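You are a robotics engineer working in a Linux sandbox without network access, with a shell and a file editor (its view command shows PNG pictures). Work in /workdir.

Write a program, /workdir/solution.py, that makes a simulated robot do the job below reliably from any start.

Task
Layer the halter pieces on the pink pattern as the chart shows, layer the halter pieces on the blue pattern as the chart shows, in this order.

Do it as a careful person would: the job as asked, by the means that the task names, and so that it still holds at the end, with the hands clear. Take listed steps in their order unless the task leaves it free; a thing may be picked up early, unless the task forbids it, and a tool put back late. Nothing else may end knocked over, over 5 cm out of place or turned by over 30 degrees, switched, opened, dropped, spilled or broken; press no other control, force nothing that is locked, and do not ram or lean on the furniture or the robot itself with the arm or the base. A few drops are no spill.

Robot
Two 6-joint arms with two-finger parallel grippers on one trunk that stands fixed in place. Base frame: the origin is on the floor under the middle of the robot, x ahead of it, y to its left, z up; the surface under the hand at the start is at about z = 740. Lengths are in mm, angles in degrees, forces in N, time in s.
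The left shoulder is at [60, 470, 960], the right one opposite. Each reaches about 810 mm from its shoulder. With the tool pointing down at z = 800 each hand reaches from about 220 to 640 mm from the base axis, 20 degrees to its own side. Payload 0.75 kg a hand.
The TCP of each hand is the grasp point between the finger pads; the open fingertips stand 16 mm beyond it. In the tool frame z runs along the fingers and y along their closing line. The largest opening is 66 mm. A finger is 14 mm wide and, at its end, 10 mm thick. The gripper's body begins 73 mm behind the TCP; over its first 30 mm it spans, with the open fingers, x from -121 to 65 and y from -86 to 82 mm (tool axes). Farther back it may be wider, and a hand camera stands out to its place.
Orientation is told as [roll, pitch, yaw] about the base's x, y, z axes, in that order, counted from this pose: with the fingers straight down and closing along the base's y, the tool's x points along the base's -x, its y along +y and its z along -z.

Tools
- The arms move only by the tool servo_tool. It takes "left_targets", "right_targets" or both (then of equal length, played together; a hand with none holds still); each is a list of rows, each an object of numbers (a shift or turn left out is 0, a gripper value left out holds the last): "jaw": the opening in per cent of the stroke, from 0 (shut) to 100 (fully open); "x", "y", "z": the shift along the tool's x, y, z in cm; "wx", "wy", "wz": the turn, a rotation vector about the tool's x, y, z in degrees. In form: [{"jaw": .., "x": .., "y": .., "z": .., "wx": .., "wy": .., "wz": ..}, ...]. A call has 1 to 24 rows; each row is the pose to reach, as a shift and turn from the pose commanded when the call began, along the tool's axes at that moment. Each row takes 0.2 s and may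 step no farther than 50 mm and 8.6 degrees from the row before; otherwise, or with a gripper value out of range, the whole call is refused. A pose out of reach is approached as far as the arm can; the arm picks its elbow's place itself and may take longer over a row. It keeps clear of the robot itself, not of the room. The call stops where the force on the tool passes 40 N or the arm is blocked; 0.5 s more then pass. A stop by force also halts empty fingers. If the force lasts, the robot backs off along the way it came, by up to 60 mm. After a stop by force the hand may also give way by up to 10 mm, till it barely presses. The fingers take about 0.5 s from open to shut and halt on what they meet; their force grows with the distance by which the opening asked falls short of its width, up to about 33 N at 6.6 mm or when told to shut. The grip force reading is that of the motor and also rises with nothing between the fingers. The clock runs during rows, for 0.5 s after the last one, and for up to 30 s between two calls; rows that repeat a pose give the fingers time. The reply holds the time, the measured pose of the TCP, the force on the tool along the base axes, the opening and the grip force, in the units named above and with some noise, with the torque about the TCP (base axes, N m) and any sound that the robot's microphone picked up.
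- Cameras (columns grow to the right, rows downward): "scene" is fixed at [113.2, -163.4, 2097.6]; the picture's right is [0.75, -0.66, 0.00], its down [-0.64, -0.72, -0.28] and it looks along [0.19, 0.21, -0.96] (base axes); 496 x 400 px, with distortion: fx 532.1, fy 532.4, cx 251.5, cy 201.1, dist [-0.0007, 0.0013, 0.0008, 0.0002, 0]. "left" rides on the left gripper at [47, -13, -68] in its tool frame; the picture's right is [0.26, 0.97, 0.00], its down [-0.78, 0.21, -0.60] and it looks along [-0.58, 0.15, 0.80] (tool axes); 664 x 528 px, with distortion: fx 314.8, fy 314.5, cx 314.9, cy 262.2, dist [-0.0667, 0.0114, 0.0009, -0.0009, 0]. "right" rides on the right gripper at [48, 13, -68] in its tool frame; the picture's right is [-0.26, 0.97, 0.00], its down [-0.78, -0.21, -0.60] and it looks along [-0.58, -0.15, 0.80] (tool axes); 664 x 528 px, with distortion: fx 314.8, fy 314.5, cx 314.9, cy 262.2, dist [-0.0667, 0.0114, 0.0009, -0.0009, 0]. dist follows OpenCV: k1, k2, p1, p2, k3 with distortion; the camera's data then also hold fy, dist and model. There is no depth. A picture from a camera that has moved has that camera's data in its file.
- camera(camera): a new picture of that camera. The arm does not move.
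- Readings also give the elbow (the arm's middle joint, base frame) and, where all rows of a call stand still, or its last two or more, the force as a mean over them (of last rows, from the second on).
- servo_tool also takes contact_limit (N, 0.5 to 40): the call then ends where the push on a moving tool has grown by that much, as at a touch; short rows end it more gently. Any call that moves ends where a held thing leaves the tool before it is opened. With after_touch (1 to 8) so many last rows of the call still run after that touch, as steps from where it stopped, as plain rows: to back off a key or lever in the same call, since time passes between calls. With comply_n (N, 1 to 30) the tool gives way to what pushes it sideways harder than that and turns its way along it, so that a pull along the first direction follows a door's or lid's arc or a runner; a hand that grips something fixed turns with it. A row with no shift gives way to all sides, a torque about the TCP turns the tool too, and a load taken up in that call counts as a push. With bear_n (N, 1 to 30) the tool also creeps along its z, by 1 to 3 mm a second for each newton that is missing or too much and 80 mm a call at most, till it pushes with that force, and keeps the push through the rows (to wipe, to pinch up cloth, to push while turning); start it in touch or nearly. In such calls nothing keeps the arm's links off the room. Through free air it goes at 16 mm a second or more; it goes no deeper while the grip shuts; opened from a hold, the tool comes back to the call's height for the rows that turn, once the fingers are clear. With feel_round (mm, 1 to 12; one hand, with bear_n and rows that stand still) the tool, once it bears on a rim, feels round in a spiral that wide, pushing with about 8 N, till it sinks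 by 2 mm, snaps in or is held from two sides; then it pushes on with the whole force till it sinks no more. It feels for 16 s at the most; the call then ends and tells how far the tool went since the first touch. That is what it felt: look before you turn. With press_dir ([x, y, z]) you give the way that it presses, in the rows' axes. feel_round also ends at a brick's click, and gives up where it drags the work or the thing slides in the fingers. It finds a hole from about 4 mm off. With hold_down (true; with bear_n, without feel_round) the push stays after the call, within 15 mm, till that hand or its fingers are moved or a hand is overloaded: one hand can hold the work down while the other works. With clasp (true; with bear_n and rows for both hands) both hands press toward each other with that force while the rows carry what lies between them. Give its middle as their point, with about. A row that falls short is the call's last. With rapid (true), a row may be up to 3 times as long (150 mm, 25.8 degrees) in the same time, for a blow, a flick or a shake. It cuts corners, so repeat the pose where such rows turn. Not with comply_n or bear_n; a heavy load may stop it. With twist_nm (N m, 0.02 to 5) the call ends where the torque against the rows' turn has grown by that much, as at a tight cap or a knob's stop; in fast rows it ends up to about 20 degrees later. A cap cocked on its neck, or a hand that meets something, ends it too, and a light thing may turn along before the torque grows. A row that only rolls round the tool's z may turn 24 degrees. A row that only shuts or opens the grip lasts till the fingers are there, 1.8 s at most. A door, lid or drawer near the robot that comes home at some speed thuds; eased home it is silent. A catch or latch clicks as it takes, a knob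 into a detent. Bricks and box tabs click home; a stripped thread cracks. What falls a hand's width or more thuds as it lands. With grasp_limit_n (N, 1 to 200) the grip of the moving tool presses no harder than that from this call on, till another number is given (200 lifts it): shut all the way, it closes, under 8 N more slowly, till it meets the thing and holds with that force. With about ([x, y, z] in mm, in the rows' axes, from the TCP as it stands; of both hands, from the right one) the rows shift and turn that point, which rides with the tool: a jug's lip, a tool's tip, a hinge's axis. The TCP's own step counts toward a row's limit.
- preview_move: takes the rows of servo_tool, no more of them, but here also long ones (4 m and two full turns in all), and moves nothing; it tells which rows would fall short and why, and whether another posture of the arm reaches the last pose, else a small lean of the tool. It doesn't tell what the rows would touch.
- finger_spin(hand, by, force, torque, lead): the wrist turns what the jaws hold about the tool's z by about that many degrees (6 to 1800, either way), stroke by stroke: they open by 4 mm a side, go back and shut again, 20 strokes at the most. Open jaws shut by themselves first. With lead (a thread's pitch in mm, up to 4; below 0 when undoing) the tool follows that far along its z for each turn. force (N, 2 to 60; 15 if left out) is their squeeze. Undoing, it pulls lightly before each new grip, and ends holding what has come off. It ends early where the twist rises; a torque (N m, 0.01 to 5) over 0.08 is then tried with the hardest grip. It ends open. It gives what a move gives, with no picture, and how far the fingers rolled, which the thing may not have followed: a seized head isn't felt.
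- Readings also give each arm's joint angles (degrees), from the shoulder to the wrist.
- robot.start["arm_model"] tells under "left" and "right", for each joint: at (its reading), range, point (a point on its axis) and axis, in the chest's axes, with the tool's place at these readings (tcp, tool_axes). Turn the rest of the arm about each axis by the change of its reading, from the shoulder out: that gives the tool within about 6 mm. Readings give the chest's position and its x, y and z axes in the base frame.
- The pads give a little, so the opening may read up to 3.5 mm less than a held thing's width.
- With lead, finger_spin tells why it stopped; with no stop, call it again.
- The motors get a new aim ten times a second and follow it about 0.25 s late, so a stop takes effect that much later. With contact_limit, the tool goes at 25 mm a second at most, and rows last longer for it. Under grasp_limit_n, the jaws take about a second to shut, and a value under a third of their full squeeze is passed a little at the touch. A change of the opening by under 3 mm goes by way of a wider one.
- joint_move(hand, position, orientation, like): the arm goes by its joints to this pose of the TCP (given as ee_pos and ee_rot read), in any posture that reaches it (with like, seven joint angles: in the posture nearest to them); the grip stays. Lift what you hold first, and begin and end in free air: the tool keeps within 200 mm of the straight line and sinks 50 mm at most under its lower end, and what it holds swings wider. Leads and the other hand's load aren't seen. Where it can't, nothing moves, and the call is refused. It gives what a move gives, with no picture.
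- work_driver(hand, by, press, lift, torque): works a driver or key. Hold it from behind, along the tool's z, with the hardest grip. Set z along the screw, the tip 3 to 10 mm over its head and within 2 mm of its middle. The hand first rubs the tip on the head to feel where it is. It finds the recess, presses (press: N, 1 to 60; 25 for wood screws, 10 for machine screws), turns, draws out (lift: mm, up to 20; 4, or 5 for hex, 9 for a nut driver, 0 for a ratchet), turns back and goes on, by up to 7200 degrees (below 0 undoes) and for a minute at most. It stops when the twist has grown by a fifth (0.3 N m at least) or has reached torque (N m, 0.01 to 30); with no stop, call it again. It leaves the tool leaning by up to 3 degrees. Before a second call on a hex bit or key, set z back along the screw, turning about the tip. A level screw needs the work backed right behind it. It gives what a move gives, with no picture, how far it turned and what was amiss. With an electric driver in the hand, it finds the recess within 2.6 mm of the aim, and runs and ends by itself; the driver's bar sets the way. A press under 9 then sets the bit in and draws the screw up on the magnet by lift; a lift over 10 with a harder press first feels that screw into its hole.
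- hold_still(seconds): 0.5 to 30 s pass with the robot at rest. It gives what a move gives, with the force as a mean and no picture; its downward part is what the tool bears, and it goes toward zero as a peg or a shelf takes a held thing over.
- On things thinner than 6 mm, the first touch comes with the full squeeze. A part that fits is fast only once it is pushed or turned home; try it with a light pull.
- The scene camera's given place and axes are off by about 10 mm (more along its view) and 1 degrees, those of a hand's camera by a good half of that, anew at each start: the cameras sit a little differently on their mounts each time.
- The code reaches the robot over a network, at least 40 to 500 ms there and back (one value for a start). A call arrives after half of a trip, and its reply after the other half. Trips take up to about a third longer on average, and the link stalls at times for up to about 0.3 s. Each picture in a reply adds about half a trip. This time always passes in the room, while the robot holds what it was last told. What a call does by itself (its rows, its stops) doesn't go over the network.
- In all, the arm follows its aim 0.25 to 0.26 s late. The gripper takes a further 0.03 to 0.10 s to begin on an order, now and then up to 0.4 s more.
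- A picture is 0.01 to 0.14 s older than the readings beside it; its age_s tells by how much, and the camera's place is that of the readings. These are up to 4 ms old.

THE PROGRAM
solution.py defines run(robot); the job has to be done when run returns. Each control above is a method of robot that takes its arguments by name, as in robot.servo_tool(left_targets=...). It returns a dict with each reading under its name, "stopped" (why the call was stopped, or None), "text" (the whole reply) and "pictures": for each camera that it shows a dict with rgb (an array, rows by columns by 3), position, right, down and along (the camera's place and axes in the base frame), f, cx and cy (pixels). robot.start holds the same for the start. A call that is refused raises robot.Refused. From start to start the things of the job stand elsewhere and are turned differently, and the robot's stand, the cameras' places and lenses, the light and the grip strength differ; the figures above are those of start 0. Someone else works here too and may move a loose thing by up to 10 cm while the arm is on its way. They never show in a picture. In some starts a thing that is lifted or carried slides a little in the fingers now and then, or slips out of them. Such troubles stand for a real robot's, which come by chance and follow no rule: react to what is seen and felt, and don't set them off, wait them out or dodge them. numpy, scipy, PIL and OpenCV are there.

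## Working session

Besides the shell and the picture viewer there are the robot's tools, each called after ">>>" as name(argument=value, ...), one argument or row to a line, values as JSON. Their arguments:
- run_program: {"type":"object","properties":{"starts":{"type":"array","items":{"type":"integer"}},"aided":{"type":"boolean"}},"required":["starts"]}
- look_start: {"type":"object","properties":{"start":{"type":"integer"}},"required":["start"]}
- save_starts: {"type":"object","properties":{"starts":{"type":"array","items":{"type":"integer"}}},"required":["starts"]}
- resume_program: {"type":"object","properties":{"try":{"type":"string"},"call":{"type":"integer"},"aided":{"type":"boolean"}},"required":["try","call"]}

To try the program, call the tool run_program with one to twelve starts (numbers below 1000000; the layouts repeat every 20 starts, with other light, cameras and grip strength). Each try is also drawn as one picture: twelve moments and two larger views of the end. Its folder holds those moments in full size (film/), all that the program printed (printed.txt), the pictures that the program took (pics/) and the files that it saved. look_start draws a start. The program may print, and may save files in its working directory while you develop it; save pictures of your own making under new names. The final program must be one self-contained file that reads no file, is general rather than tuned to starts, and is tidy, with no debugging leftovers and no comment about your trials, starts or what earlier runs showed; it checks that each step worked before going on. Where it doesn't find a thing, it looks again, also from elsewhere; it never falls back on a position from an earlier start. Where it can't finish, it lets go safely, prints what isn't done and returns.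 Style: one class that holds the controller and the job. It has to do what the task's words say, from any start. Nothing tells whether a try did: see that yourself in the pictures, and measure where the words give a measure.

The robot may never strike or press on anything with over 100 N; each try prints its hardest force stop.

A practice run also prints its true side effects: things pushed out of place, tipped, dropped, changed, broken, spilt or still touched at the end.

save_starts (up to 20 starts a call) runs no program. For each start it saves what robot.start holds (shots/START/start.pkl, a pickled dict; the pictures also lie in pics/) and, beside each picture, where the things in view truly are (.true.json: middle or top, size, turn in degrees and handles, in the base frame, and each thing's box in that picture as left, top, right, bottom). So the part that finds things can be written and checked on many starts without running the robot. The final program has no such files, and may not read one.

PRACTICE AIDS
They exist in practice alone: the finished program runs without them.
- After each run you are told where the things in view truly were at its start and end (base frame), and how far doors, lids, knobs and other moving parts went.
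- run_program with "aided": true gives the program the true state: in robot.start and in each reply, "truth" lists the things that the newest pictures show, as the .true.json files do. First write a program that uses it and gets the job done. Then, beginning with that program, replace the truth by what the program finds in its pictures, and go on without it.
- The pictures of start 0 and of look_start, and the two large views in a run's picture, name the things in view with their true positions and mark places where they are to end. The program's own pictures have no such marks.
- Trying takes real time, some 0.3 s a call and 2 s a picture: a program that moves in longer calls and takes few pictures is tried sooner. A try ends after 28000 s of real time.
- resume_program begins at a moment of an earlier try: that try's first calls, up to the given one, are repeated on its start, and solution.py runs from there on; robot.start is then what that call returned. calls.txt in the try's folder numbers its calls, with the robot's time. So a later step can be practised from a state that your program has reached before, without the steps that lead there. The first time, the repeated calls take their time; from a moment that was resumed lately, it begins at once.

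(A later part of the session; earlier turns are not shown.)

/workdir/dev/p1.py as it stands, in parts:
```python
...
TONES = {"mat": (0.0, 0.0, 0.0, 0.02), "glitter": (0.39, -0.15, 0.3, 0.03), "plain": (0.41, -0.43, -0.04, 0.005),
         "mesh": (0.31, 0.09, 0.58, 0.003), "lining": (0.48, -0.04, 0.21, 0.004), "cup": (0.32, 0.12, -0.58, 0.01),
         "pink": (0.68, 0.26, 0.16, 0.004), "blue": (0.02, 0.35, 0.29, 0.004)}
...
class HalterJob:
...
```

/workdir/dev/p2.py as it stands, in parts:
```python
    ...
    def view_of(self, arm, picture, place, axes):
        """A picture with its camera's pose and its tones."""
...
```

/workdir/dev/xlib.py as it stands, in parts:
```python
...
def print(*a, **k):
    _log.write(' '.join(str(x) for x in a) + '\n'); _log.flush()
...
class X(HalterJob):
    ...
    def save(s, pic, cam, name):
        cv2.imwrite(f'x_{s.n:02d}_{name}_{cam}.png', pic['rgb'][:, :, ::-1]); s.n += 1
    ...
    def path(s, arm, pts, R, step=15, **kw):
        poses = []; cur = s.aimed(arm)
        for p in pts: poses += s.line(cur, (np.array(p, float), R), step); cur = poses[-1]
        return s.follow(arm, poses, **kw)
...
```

```bash
cd /workdir; ls shots/106/pics runs/045_start106 runs/045_start100; python -c "
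from PIL import Image
ims=[Image.open(f'shots/106/pics/000_{c}.png').convert('RGB') for c in ('scene','left','right')]
W=sum(i.width for i in ims);H=max(i.height for i in ims)
o=Image.new('RGB',(W,H));x=0
for i in ims:o.paste(i,(x,0));x+=i.width
o.save('tmp/s106.png')"; cat runs/045_start100/printed.txt; cat runs/045_start115/printed.txt; grep -n "def mat_mask" -A16 dev/p1.py
```

```text
runs/045_start100:
calls.txt
film.png
printed.txt
solution.py

runs/045_start106:
calls.txt
film.png
printed.txt
solution.py

shots/106/pics:
000_left.json
000_left.png
000_left.true.json
000_right.json
000_right.png
000_right.true.json
000_scene.json
000_scene.png
000_scene.true.json
Looking anew: the mesh piece did not come to lie flat.
Looking anew: the mesh piece did not come to lie flat.
Looking anew: the right hand was stopped: stopped in row 3 (right hand): the arm was blocked (hand on something outside); the comman.
Looking anew: the right hand was stopped: stopped in row 3 (right hand): the arm was blocked (hand on something outside); the comman.
Looking anew: the right hand was stopped: stopped in row 3 (right hand): the arm was blocked (hand on something outside); the comman.
Looking anew: the right hand was stopped: stopped in row 3 (right hand): the arm was blocked (hand on something outside); the comman.
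Looking anew: the right hand was stopped: stopped in row 3 (right hand): the arm was blocked (hand on something outside); the comman.
Looking anew: the right hand was stopped: stopped in row 3 (right hand): the arm was blocked (hand on something outside); the comman.
Looking anew: the right hand was stopped: stopped in row 3 (right hand): the arm was blocked (hand on something outside); the comman.
Looking anew: the right hand was stopped: stopped in row 3 (right hand): the arm was blocked (hand on something outside); the comman.
Stopped: the right hand was stopped: stopped in row 3 (right hand): the arm was blocked (hand on something outside); the comman.
The pink pattern is layered.
Not done on the blue pattern: mesh, lining, cup.
Looking anew: the lining piece did not come to lie flat.
Looking anew: the lining piece did not come to lie flat.
Looking anew: the lining piece did not come to lie flat.
Stopped: no loose lining piece is to be seen.
The pink pattern is layered.
Not done on the blue pattern: lining, cup.
488:    def mat_mask(rgb):
489-        red, green, blue = cv2.split(cv2.GaussianBlur(rgb.astype(np.float32), (0, 0), 1.5) + 4)
490-        return (green > 1.12 * red) & (green > 0.97 * blue) & (green > 35)
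491-
492-    def grid_lines(self, rgb):
493-        """Pixels on thin bright lines of the mat, with the lines' directions and strengths."""
494-        mat = cv2.erode(self.mat_mask(rgb).astype(np.uint8), np.ones((7, 7), np.uint8)) > 0
495-        light = cv2.GaussianBlur(np.log(rgb.astype(np.float32).sum(2) + 30), (0, 0), 1.2)
496-        gx, gy = cv2.Sobel(light, -1, 1, 0) / 8, cv2.Sobel(light, -1, 0, 1) / 8
497-        xx, yy, xy = (cv2.Sobel(light, -1, *order) / 4 for order in ((2, 0), (0, 2), (1, 1)))
498-        a, b = (yy - xx) / 2, -xy
499-        strength = np.hypot(a, b) - (xx + yy) / 2
500-        across = np.arctan2(b, a) / 2
501-        offset = (gx * np.cos(across) + gy * np.sin(across)) / np.maximum(strength, 1e-6)
502-        ridge = mat & (xx + yy < 0) & (strength > 0.002)
503-        mean_a, mean_b, total = (cv2.GaussianBlur(v * strength * ridge, (0, 0), 2.5) for v in (a, b, np.hypot(a, b)))
504-        straight = np.hypot(mean_a, mean_b) / (total + 1e-12)
```

View /workdir/tmp/s106.png

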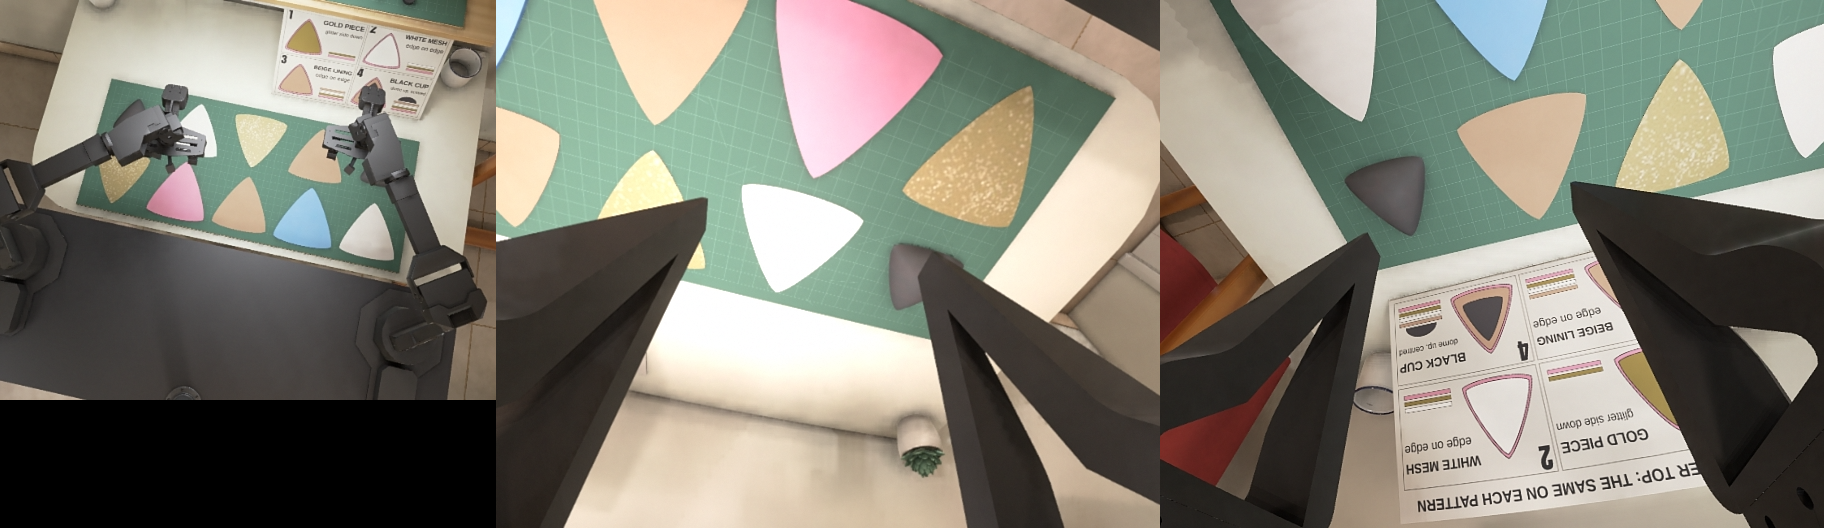

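View /workdir/runs/045_start106/film.png

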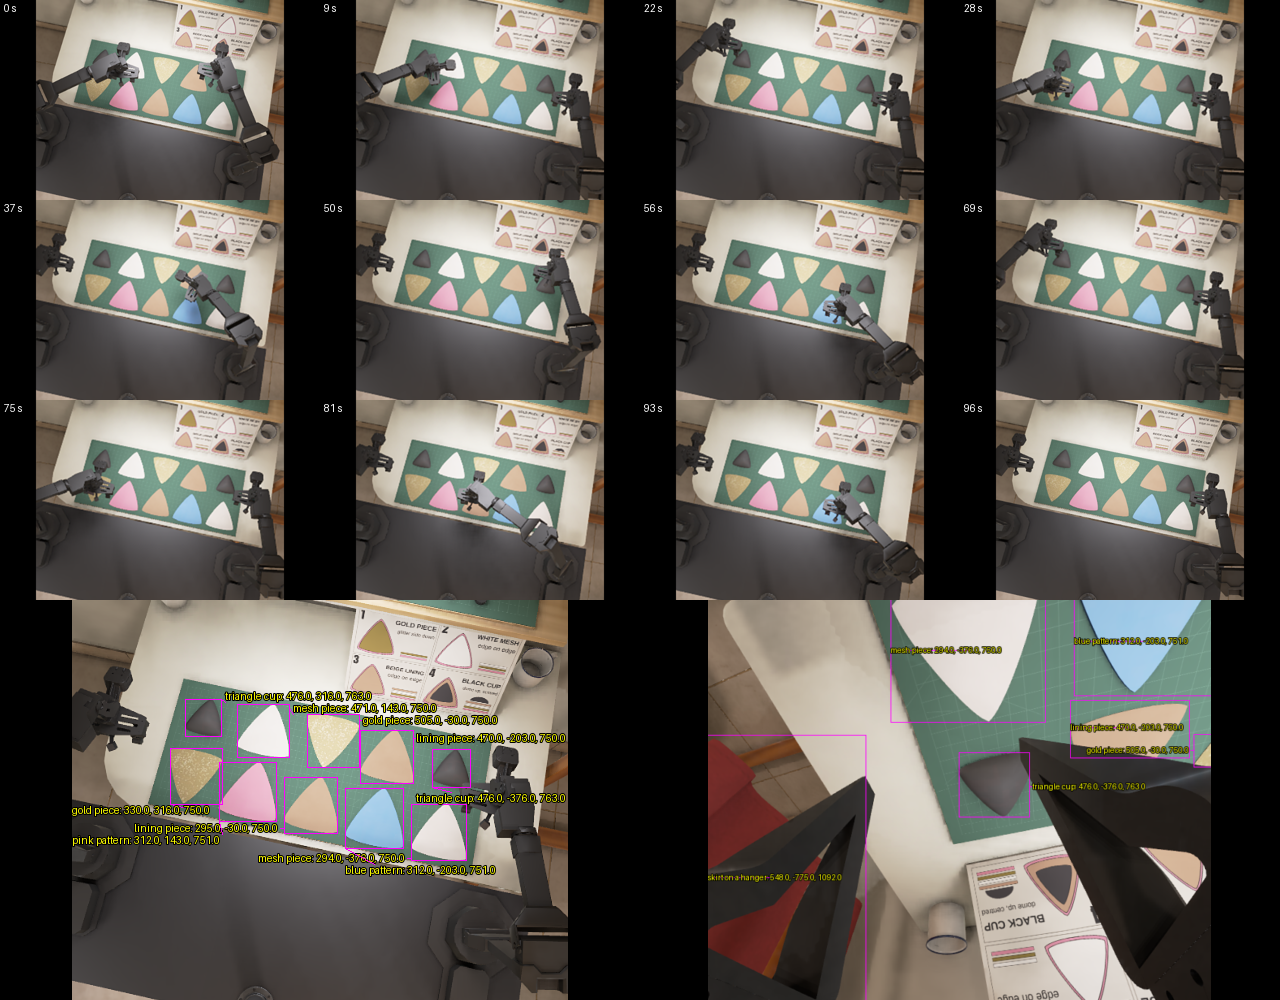

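View /workdir/runs/045_start100/film.png

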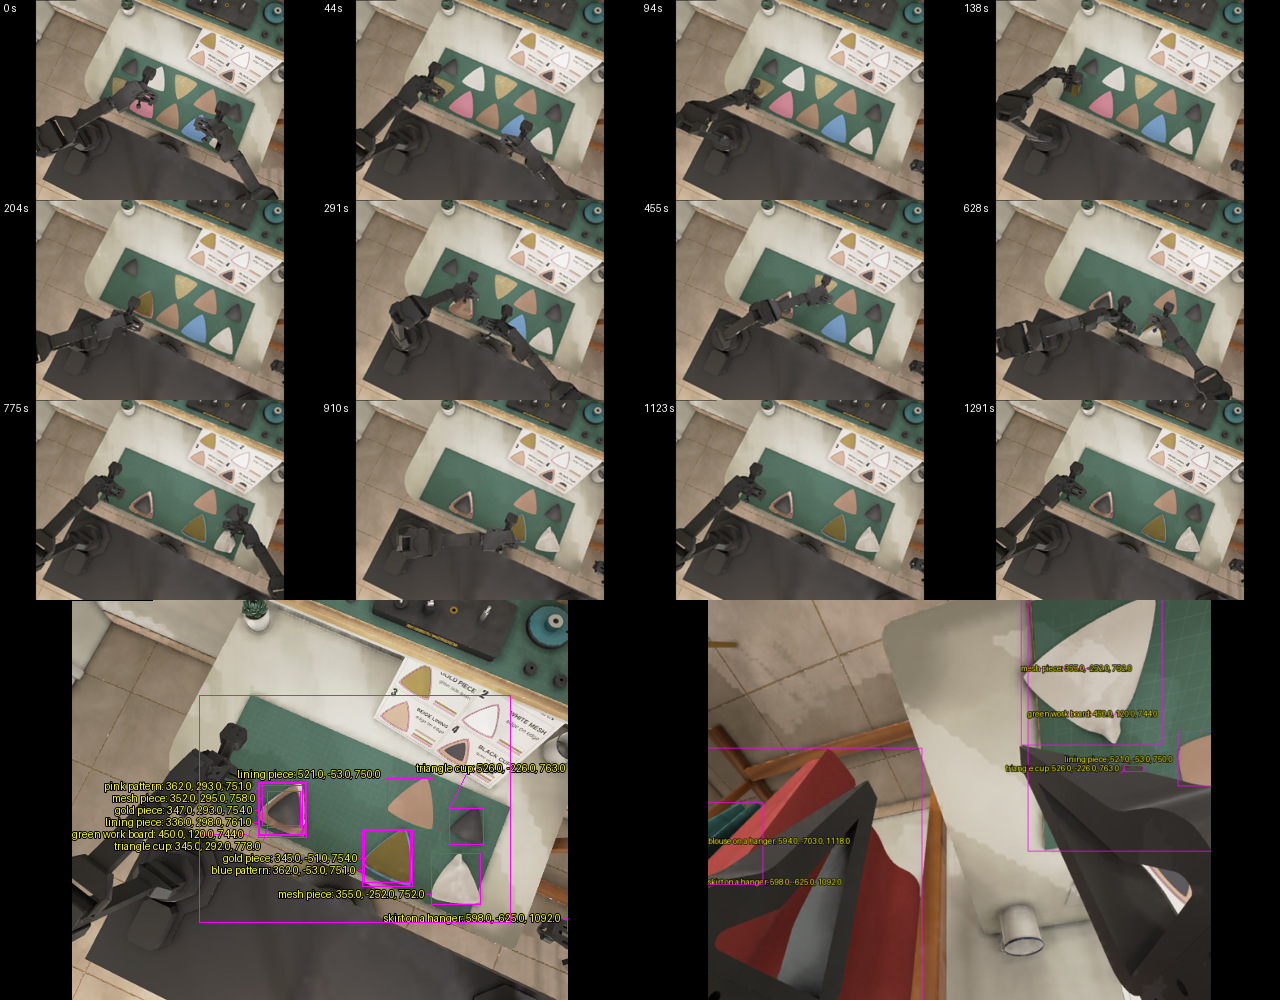

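View /workdir/runs/045_start115/film.png

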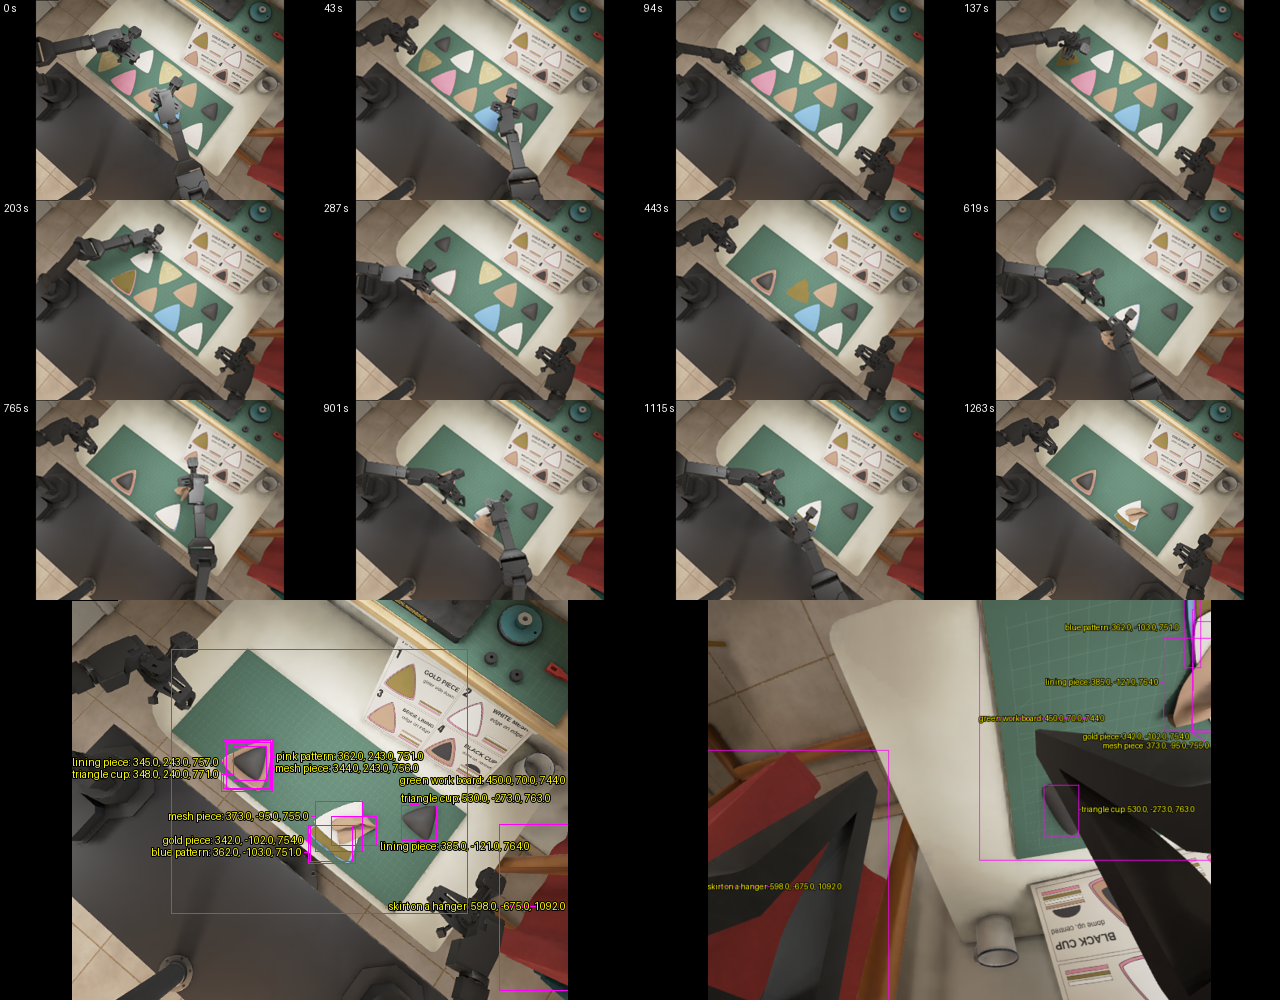

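View /workdir/runs/045_start109/film.png

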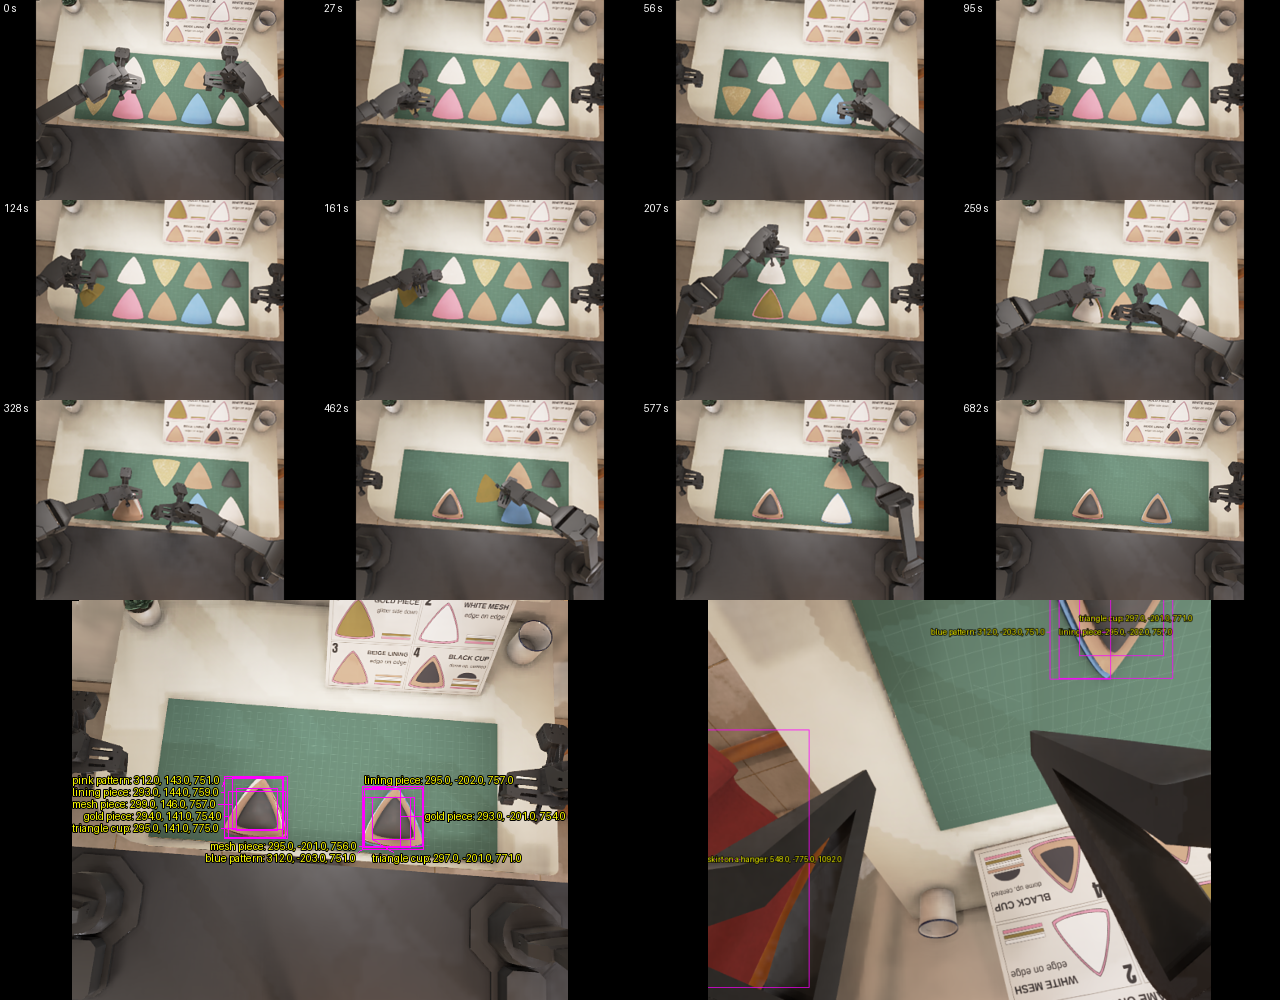

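```bash
cd /workdir; cat dev/mk.sh; cat > tmp/c106.py <<'E'
import sys,pickle,numpy as np,cv2
sys.path.insert(0,'/workdir'); import solution as S
from types import SimpleNamespace as N
from PIL import Image
rgb=np.array(Image.open('/workdir/shots/106/pics/000_left.png').convert('RGB'))
j=S.HalterJob.__new__(S.HalterJob); arm=N(mat=None,jaw=66)
v=j.view_of(arm,{'rgb':rgb},None,None); print(arm.mat)
for n,(x,y) in dict(pinkA=(310,60),pinkB=(350,40),pinkC=(410,60),pinkD=(320,140),mesh=(300,230),lining=(160,40),gold=(490,170),gold2=(150,190),mat=(240,120),mat2=(550,100),cup=(410,275)).items():
    t=v.tones[y,x]; d=np.linalg.norm((t-list(S.TONES.values()))/S.TONE_SPREAD,axis=-1)
    print(n,rgb[y,x],t.round(2),list(S.TONES)[d.argmin()],d.min().round(1))
E
python tmp/c106.py; grep -n -i "block" runs/045_start100/calls.txt | head -12; awk 'NR>1' runs/045_start100/calls.txt | tail -12 | cut -c1-260; grep -n "def park" -A32 dev/p1.py; grep -n "def cross" -A32 dev/p1.py
```

```text
cd /workdir; cat dev/p1.py dev/p2.py dev/p3.py > dev/final.py
if [ "$1" = final ]; then cp dev/final.py solution.py; else cat dev/final.py dev/dbg.py $1 > solution.py; fi
[141. 178. 155.]
pinkA [255 218 233] [0.38 0.2  0.19 0.  ] mesh 2.6
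pinkB [255 190 212] [0.51 0.24 0.06 0.  ] pink 2.8
pinkC [246 157 177] [ 0.66  0.25 -0.12  0.  ] pink 1.0
pinkD [255 225 241] [0.35 0.2  0.23 0.  ] mesh 2.2
mesh [255 255 255] [0.23 0.13 0.35 0.  ] mesh 1.8
lining [255 224 191] [ 0.35 -0.02  0.23  0.  ] lining 2.2
gold [218 185 137] [ 0.39 -0.16  0.03  0.03] glitter 0.9
gold2 [254 249 192] [ 0.24 -0.12  0.33  0.  ] glitter 3.4
mat [151 191 167] [-0.    0.    0.07  0.01] mat 1.0
mat2 [ 81 104  87] [-0.01 -0.03 -0.51  0.01] mat 2.0
cup [134 122 120] [ 0.31  0.12 -0.36  0.02] cup 0.8
733 1272.4 s servo_tool
734 1276.2 s servo_tool
735 1276.3 s camera
736 1279.5 s servo_tool
737 1279.5 s camera
738 1282.6 s servo_tool
739 1282.7 s camera
740 1285.9 s servo_tool
741 1286.0 s camera
742 1289.0 s servo_tool
743 1289.1 s camera
744 1291.4 s servo_tool
418:    def park(self, arm):
419-        if np.linalg.norm(self.aimed(arm)[0] - PARKING * [1, arm.side, 1]) > 5:
420-            self.cross(arm, PARKING * [1, arm.side, 1], step=45, rest=0)
421-
422-    def unwind(self, arm):
423-        """Takes an arm that finds no straight way out of its posture to its parking place by the joints."""
424-        place = PARKING * [1, arm.side, 1]
425-        self.note(self.robot.joint_move(hand=arm.name, position=place.tolist(), orientation=[0, 0, 0],
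426-                                        like=[0, 0, 0, 90, 0, 90, 0]))
427-        self.start_afresh(arm)
428-        arm.turn = np.zeros(3)
429-        if not self.state["stopped"]:
430-            arm.command = place, DOWNWARD
431-
432-    def other(self, arm):
433-        return self.arms[HANDS[arm.side > 0]]
434-
435-    def grip(self, arm, opening, **options):
436-        self.note(self.robot.servo_tool(**{arm.name + "_targets": [{"jaw": 100 * opening / STROKE}]}, **options))
437-        arm.jaw = opening
438-        if self.state["stopped"]:
439-            self.start_afresh(arm)
440-
441-    # ---------------------------------------------------------------- calibration
442-
443-    def take_picture(self, arm):
444-        """A hand's picture. The arm may still be settling, so its joints are reckoned anew from the picture's data."""
445-        picture = self.robot.camera(camera=arm.name)["pictures"][arm.name]
446-        axes = camera_axes(picture) @ arm.mount_axes.T
447-        arm.q = self.solve(arm, picture["position"] - axes @ arm.mount, axes, arm.q, as_read=True)[0]
448-        return picture
449-
450-    def look(self, arm, learn=True):
412:    def cross(self, arm, stop, **options):
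413-        """Rises first, and goes to a stop over everything on the table."""
414-        place = self.aimed(arm)[0]
415-        rise = [np.r_[max(place[0], STAND_X + 60), place[1], 860, arm.turn]] if place[2] < 850 else []
416-        self.travel(arm, *rise, stop, **options)
417-
418-    def park(self, arm):
419-        if np.linalg.norm(self.aimed(arm)[0] - PARKING * [1, arm.side, 1]) > 5:
420-            self.cross(arm, PARKING * [1, arm.side, 1], step=45, rest=0)
421-
422-    def unwind(self, arm):
423-        """Takes an arm that finds no straight way out of its posture to its parking place by the joints."""
424-        place = PARKING * [1, arm.side, 1]
425-        self.note(self.robot.joint_move(hand=arm.name, position=place.tolist(), orientation=[0, 0, 0],
426-                                        like=[0, 0, 0, 90, 0, 90, 0]))
427-        self.start_afresh(arm)
428-        arm.turn = np.zeros(3)
429-        if not self.state["stopped"]:
430-            arm.command = place, DOWNWARD
431-
432-    def other(self, arm):
433-        return self.arms[HANDS[arm.side > 0]]
434-
435-    def grip(self, arm, opening, **options):
436-        self.note(self.robot.servo_tool(**{arm.name + "_targets": [{"jaw": 100 * opening / STROKE}]}, **options))
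437-        arm.jaw = opening
438-        if self.state["stopped"]:
439-            self.start_afresh(arm)
440-
441-    # ---------------------------------------------------------------- calibration
442-
443-    def take_picture(self, arm):
444-        """A hand's picture. The arm may still be settling, so its joints are reckoned anew from the picture's data."""
```

```bash
cd /workdir; ls dev; for d in runs/04[0-3]_start{0,20,40,60,80,15,35,55,75,95} runs/037_start{0,20,40,60,80,15,35,55,75,95}; do [ -f $d/log.txt ] && { echo == $d; grep -i -E "steer|held|lay" $d/log.txt | cut -c1-150 | tail -14; }; done | head -120; sed -n 300,336p dev/p3.py
```

```text
aim.py
core.py
crop.py
dbg.py
e1.py
e10.py
e11.py
e12.py
e13.py
e14.py
e15.py
e16.py
e17.py
e18.py
e19.py
e2.py
e20.py
e21.py
e22.py
e23.py
e24.py
e25.py
e26.py
e3.py
e34.py
e36.py
e4.py
e40.py
e43.py
e44.py
e5.py
e6.py
e7.py
e8.py
e9.py
ed.py
ends.py
fake.py
final.py
kin0.py
lg.sh
lib0.py
mk.sh
mont.py
p1.py
p1_v2.py
p2.py
p2_v2.py
p3.py
p3_old.py
p3_v2.py
psheet.py
r.py
res.py
show.sh
sim
sum.sh
tab.py
top.py
vis0.py
wlib.py
wsheet.py
xlib.py
xsum.sh
ylib.py
== runs/040_start0
== runs/041_start60
  steer -53/-5.1/+2 f57,79 | -30/-1.4/+1 f66,98 | -18/-1.8/-5 f70,96* | -9/-1.6/-2 f79,99 | -4/-1.2/-1 f73,100* | -1/-1.2/-3 f80,100
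  steer -57/-6.5/+1 f55,98* | -25/-3.8/+13 f46,93* | -18/-4.2/+13 f46,81* | -11/-4.7/+11 f51,82* | 2/-6.2/-8 f63,95 | 3/-5.3/-6 f65,94* | 1/-4.6/-1 f6
  cupheld [1.  0.4] 0.0 f 0.93 1.00
  cupheld [2.5 2.5] 0.6 f 0.59 0.84
  steer -45/+2.8/-5 f56,98 | -31/+3.8/+2 f58,95* | -21/+1.1/-4 f65,94* | -10/+1.7/+7 f67,98 | -5/+2.4/+2 f73,98* | -1/+2.8/+1 f60,98*
  steer -46/-0.1/-13 f45,100 | -25/+0.4/+6 f51,89 | -20/+2.1/+11 f56,91* | -11/+1.3/+2 f53,99 | -3/+1.9/+7 f59,99* | -2/+2.1/+5 f62,99* | -2/+2.3/+3 f
  cupheld [1.5 0.4] 0.1 f 0.93 1.00
  cupheld [-1.  -2.3] -2.2 f 0.54 0.81
== runs/042_start80
  steer -50/+1.4/+10 f67,100 | -29/+2.7/-4 f72,98 | -19/+3.3/-9 f75,98* | -9/+2.9/-15 f80,98* | -2/+2.8/+1 f85,99 | 1/+2.8/+1 f82,99
  steer -42/-6.6/-6 f67,88* | -35/-4.7/+15 f56,96 | -20/-0.9/+17 f73,92* | -8/+0.7/+16 f73,98* | -2/-0.4/+1 f75,97* | -1/+1.3/+1 f67,99
  cupheld [1.1 0.4] 0.1 f 0.92 1.00
  cupheld [2.5 4. ] 3.1 f 0.54 0.82
  steer -48/+1.9/-5 f52,98* | -25/-1.2/-6 f64,96 | -16/-0.5/+1 f64,96* | -10/-4.3/-4 f65,100* | -2/-3.9/-1 f70,100 | -0/-3.5/-0 f70,100
  steer -53/-3.3/-11 f42,93 | -16/-6.8/-1 f49,99 | -11/-4.2/+21 f67,98 | -2/-5.9/-5 f63,99 | 4/-4.1/+3 f69,94* | 5/-5.2/+1 f72,95
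  steer -51/+1.2/-4 f44,90 | -18/-6.4/-11 f53,93 | -11/-2.7/+24 f70,100 | -2/-4.3/-8 f73,100 | 4/-4.6/-1 f61,96
  cupheld [1.1 0.7] 0.3 f 0.93 1.00
  cupheld [ 1.7 -2.8] 1.8 f 0.63 0.94
== runs/040_start15
== runs/041_start75
  steer -56/-6.3/+12 f49,96* | -25/-2.1/-9 f77,91 | -20/-1.8/-1 f81,91* | -10/-0.4/+1 f84,93 | -2/+0.0/-1 f80,94* | -2/+0.2/-1 f81,94*
  steer -42/-7.3/-8 f66,81* | -41/-3.7/+16 f59,84 | -17/-3.3/-2 f76,98 | -10/-0.9/+10 f73,99* | -2/-1.0/-3 f82,100 | -2/-0.9/-2 f80,100*
  cupheld [0.7 0.3] -0.1 f 0.92 1.00
  cupheld [ 0.7 -3. ] 4.2 f 0.63 0.90
  steer -46/+7.7/-7 f43,100* | -27/+5.3/-0 f66,98 | -23/+5.1/-14 f75,98 | -6/+2.4/-14 f69,99* | -2/+3.7/+3 f69,98* | -1/+3.6/+2 f74,98
  steer -52/-0.0/-9 f69,98 | -30/+1.8/+5 f62,89* | -18/+2.0/+9 f66,100* | -10/+1.5/+0 f69,100* | -5/+2.7/+2 f66,100 | 1/+3.7/-1 f77,100 | 3/+3.4/+1 f7
  cupheld [1.4 0.6] -0.1 f 0.93 1.00
  cupheld [ 2.  -3.2] -0.1 f 0.55 0.90
== runs/042_start95
  steer -44/-0.1/+5 f56,100 | -31/+0.9/+4 f56,98* | -18/+0.7/-5 f69,98 | -9/+1.0/+3 f74,98 | -2/+1.6/+1 f76,98* | 0/+1.8/+2 f75,99
  steer -50/-1.9/+7 f48,100* | -28/+0.8/+6 f68,96* | -16/+1.3/-4 f76,100 | -9/+1.9/-1 f73,100 | -1/+1.6/+1 f70,100* | -1/+1.4/+1 f71,100
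  cupheld [0.6 0.4] 0.0 f 0.93 1.00
  cupheld [3.2 4.8] -1.2 f 0.59 0.85
== runs/037_start40
  steer -50/-1.4/+5 f60,100 | -32/-1.3/-8 f76,95* | -21/-0.3/-4 f77,98* | -7/+0.3/-11 f80,100 | -4/+0.1/-1 f90,100 | -3/+0.1/-1 f89,100* | -1/+0.4/-1 
  steer -49/+0.7/+7 f55,98 | -31/+0.6/-12 f67,90 | -17/-0.9/-14 f76,100* | -11/+0.3/-10 f84,100 | -1/+1.8/+0 f71,100* | -1/+2.0/-0 f73,100
  cupheld [1.4 0.3] -0.0 f 0.92 1.00
  cupheld [3.6 2.5] -0.9 f 0.55 0.89
  steer -53/+4.6/-6 f65,100 | -31/+0.8/+2 f60,88 | -18/+0.8/+12 f69,90* | -11/+1.1/+8 f78,97* | -3/+2.5/+2 f64,97 | -2/+3.0/+2 f74,96*
  steer -47/+3.9/+0 f36,75 | -21/-0.5/-10 f52,86* | -7/+3.4/+20 f53,97 | -6/+4.1/+12 f70,97 | -3/+4.3/+1 f71,96 | -3/+4.1/+0 f70,96
  cupheld [0.9 0.9] 0.0 f 0.93 1.00
  cupheld [2.  0.1] -0.5 f 0.68 0.86
== runs/037_start55
  steer -49/-2.8/+4 f60,87 | -33/-1.8/-4 f70,98* | -18/-1.0/-5 f73,98 | -10/-0.7/-6 f80,99 | -4/-0.5/-2 f79,99 | -1/-0.4/-1 f76,100*
  steer -50/-4.7/+4 f58,100 | -32/-3.5/-2 f71,95 | -18/-1.8/-2 f71,98* | -9/-0.7/+1 f79,100* | -3/-1.4/-2 f67,100* | -2/-1.2/-2 f66,100*
  cupheld [1.2 0.3] -0.1 f 0.92 1.00
  cupheld [0.6 2.2] -1.9 f 0.64 0.82
  steer -46/+1.4/-6 f46,89 | -30/+3.2/+10 f56,94 | -19/-2.9/-4 f56,90* | -11/+5.1/+18 f66,98* | -5/+0.6/+0 f69,100* | 1/+1.5/+3 f66,99
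  steer -43/+1.0/-13 f41,80 | -30/+3.9/+4 f42,78* | -24/+5.3/-6 f40,69 | -4/+0.9/-6 f48,98 | -0/+5.1/+4 f63,94*
  cupheld [0.8 0.6] -0.1 f 0.93 1.00
  cupheld [ 2.1 -3.1] -0.4 f 0.62 0.91
    def find_stack(self, view, stack):
        """Finds a stack again by its pattern's rim, even if it has been moved."""
        def rim_near(pose):
            return self.fit_outline(view, stack.colour, size, pose, self.rim_height(view), (6, 4, 2.5, 2, 2))

        size = SIZES[stack.colour]
        self.draw_plan(view)
        found = rim_near(stack.pose)
        if found.fit < 0.5 or self.worst_miss(found.pose, stack.pose) > 4:
            found = max(found, rim_near(self.seek_stack(view, stack)), key=lambda fitted: fitted.fit)
        doubt = 2 if found.fit > 0.85 else 5 if found.fit > 0.45 else 10 if found.fit > 0.3 else np.inf
        if self.worst_miss(found.pose, stack.pose) > doubt:
            stack.pose = found.pose

    def watch(self, arm, stack):
        """Sets the other hand's camera beside a stack. Returns a function that takes a view from there."""
        eye = self.other(arm)
        x, y = placed([-74, -152 * arm.side], stack.pose)
        forward = max(STAND_X + 60 - x, 0)
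        self.cross(eye, [x + forward, y, 941, 0, forward / 250, arm.side * np.radians(35)], jaw=STROKE, rest=2)
        self.find_stack(self.look(eye), stack)
        return lambda: self.look(eye, learn=False)

    @staticmethod
    def worst_miss(pose, goal, size=1.0):
        return np.linalg.norm(placed(size * OUTLINE, pose) - placed(size * OUTLINE, goal), axis=1).max()

    def draw_in(self, arm, hold, stack, aside):
        """Spreads a hanging piece by dragging it over the stand's top, and draws it from there toward the stack."""
        def on_axis(x, z, pitch=0.0):
            y = stack.pose[1] + aside + (x - stack.pose[0]) * np.tan(stack.pose[2])
            y = np.clip(y, -STAND_Y, STAND_Y) if x < STAND_X + 50 else y
            return np.array([x, y, z, stack.pose[2] + hold.skew, pitch])

        self.travel(arm, on_axis(STAND_X + 90, CARRY_Z), on_axis(STAND_X + 75, STAND_Z + 94), step=20, rest=0)
        self.travel(arm, on_axis(STAND_X + 40, STAND_Z + 60), on_axis(STAND_X - 60, STAND_Z + 60), step=10)
        take_view = self.watch(arm, stack)
```

>>> save_starts(
  starts=[100,115,109,120,121,122,123,124,125,126,127,128],
)

```text
shots/100: start.pkl, pics/000_scene.true.json, pics/000_right.true.json, pics/000_left.true.json
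shots/115: start.pkl, pics/000_scene.true.json, pics/000_right.true.json, pics/000_left.true.json
shots/109: start.pkl, pics/000_scene.true.json, pics/000_right.true.json, pics/000_left.true.json
shots/120: start.pkl, pics/000_scene.true.json, pics/000_right.true.json, pics/000_left.true.json
shots/121: start.pkl, pics/000_scene.true.json, pics/000_right.true.json, pics/000_left.true.json
shots/122: start.pkl, pics/000_scene.true.json, pics/000_right.true.json, pics/000_left.true.json
shots/123: start.pkl, pics/000_scene.true.json, pics/000_right.true.json, pics/000_left.true.json
shots/124: start.pkl, pics/000_scene.true.json, pics/000_right.true.json, pics/000_left.true.json
shots/125: start.pkl, pics/000_scene.true.json, pics/000_right.true.json, pics/000_left.true.json
shots/126: start.pkl, pics/000_scene.true.json, pics/000_right.true.json, pics/000_left.true.json
shots/127: start.pkl, pics/000_scene.true.json, pics/000_right.true.json, pics/000_left.true.json
shots/128: start.pkl, pics/000_scene.true.json, pics/000_right.true.json, pics/000_left.true.json
```

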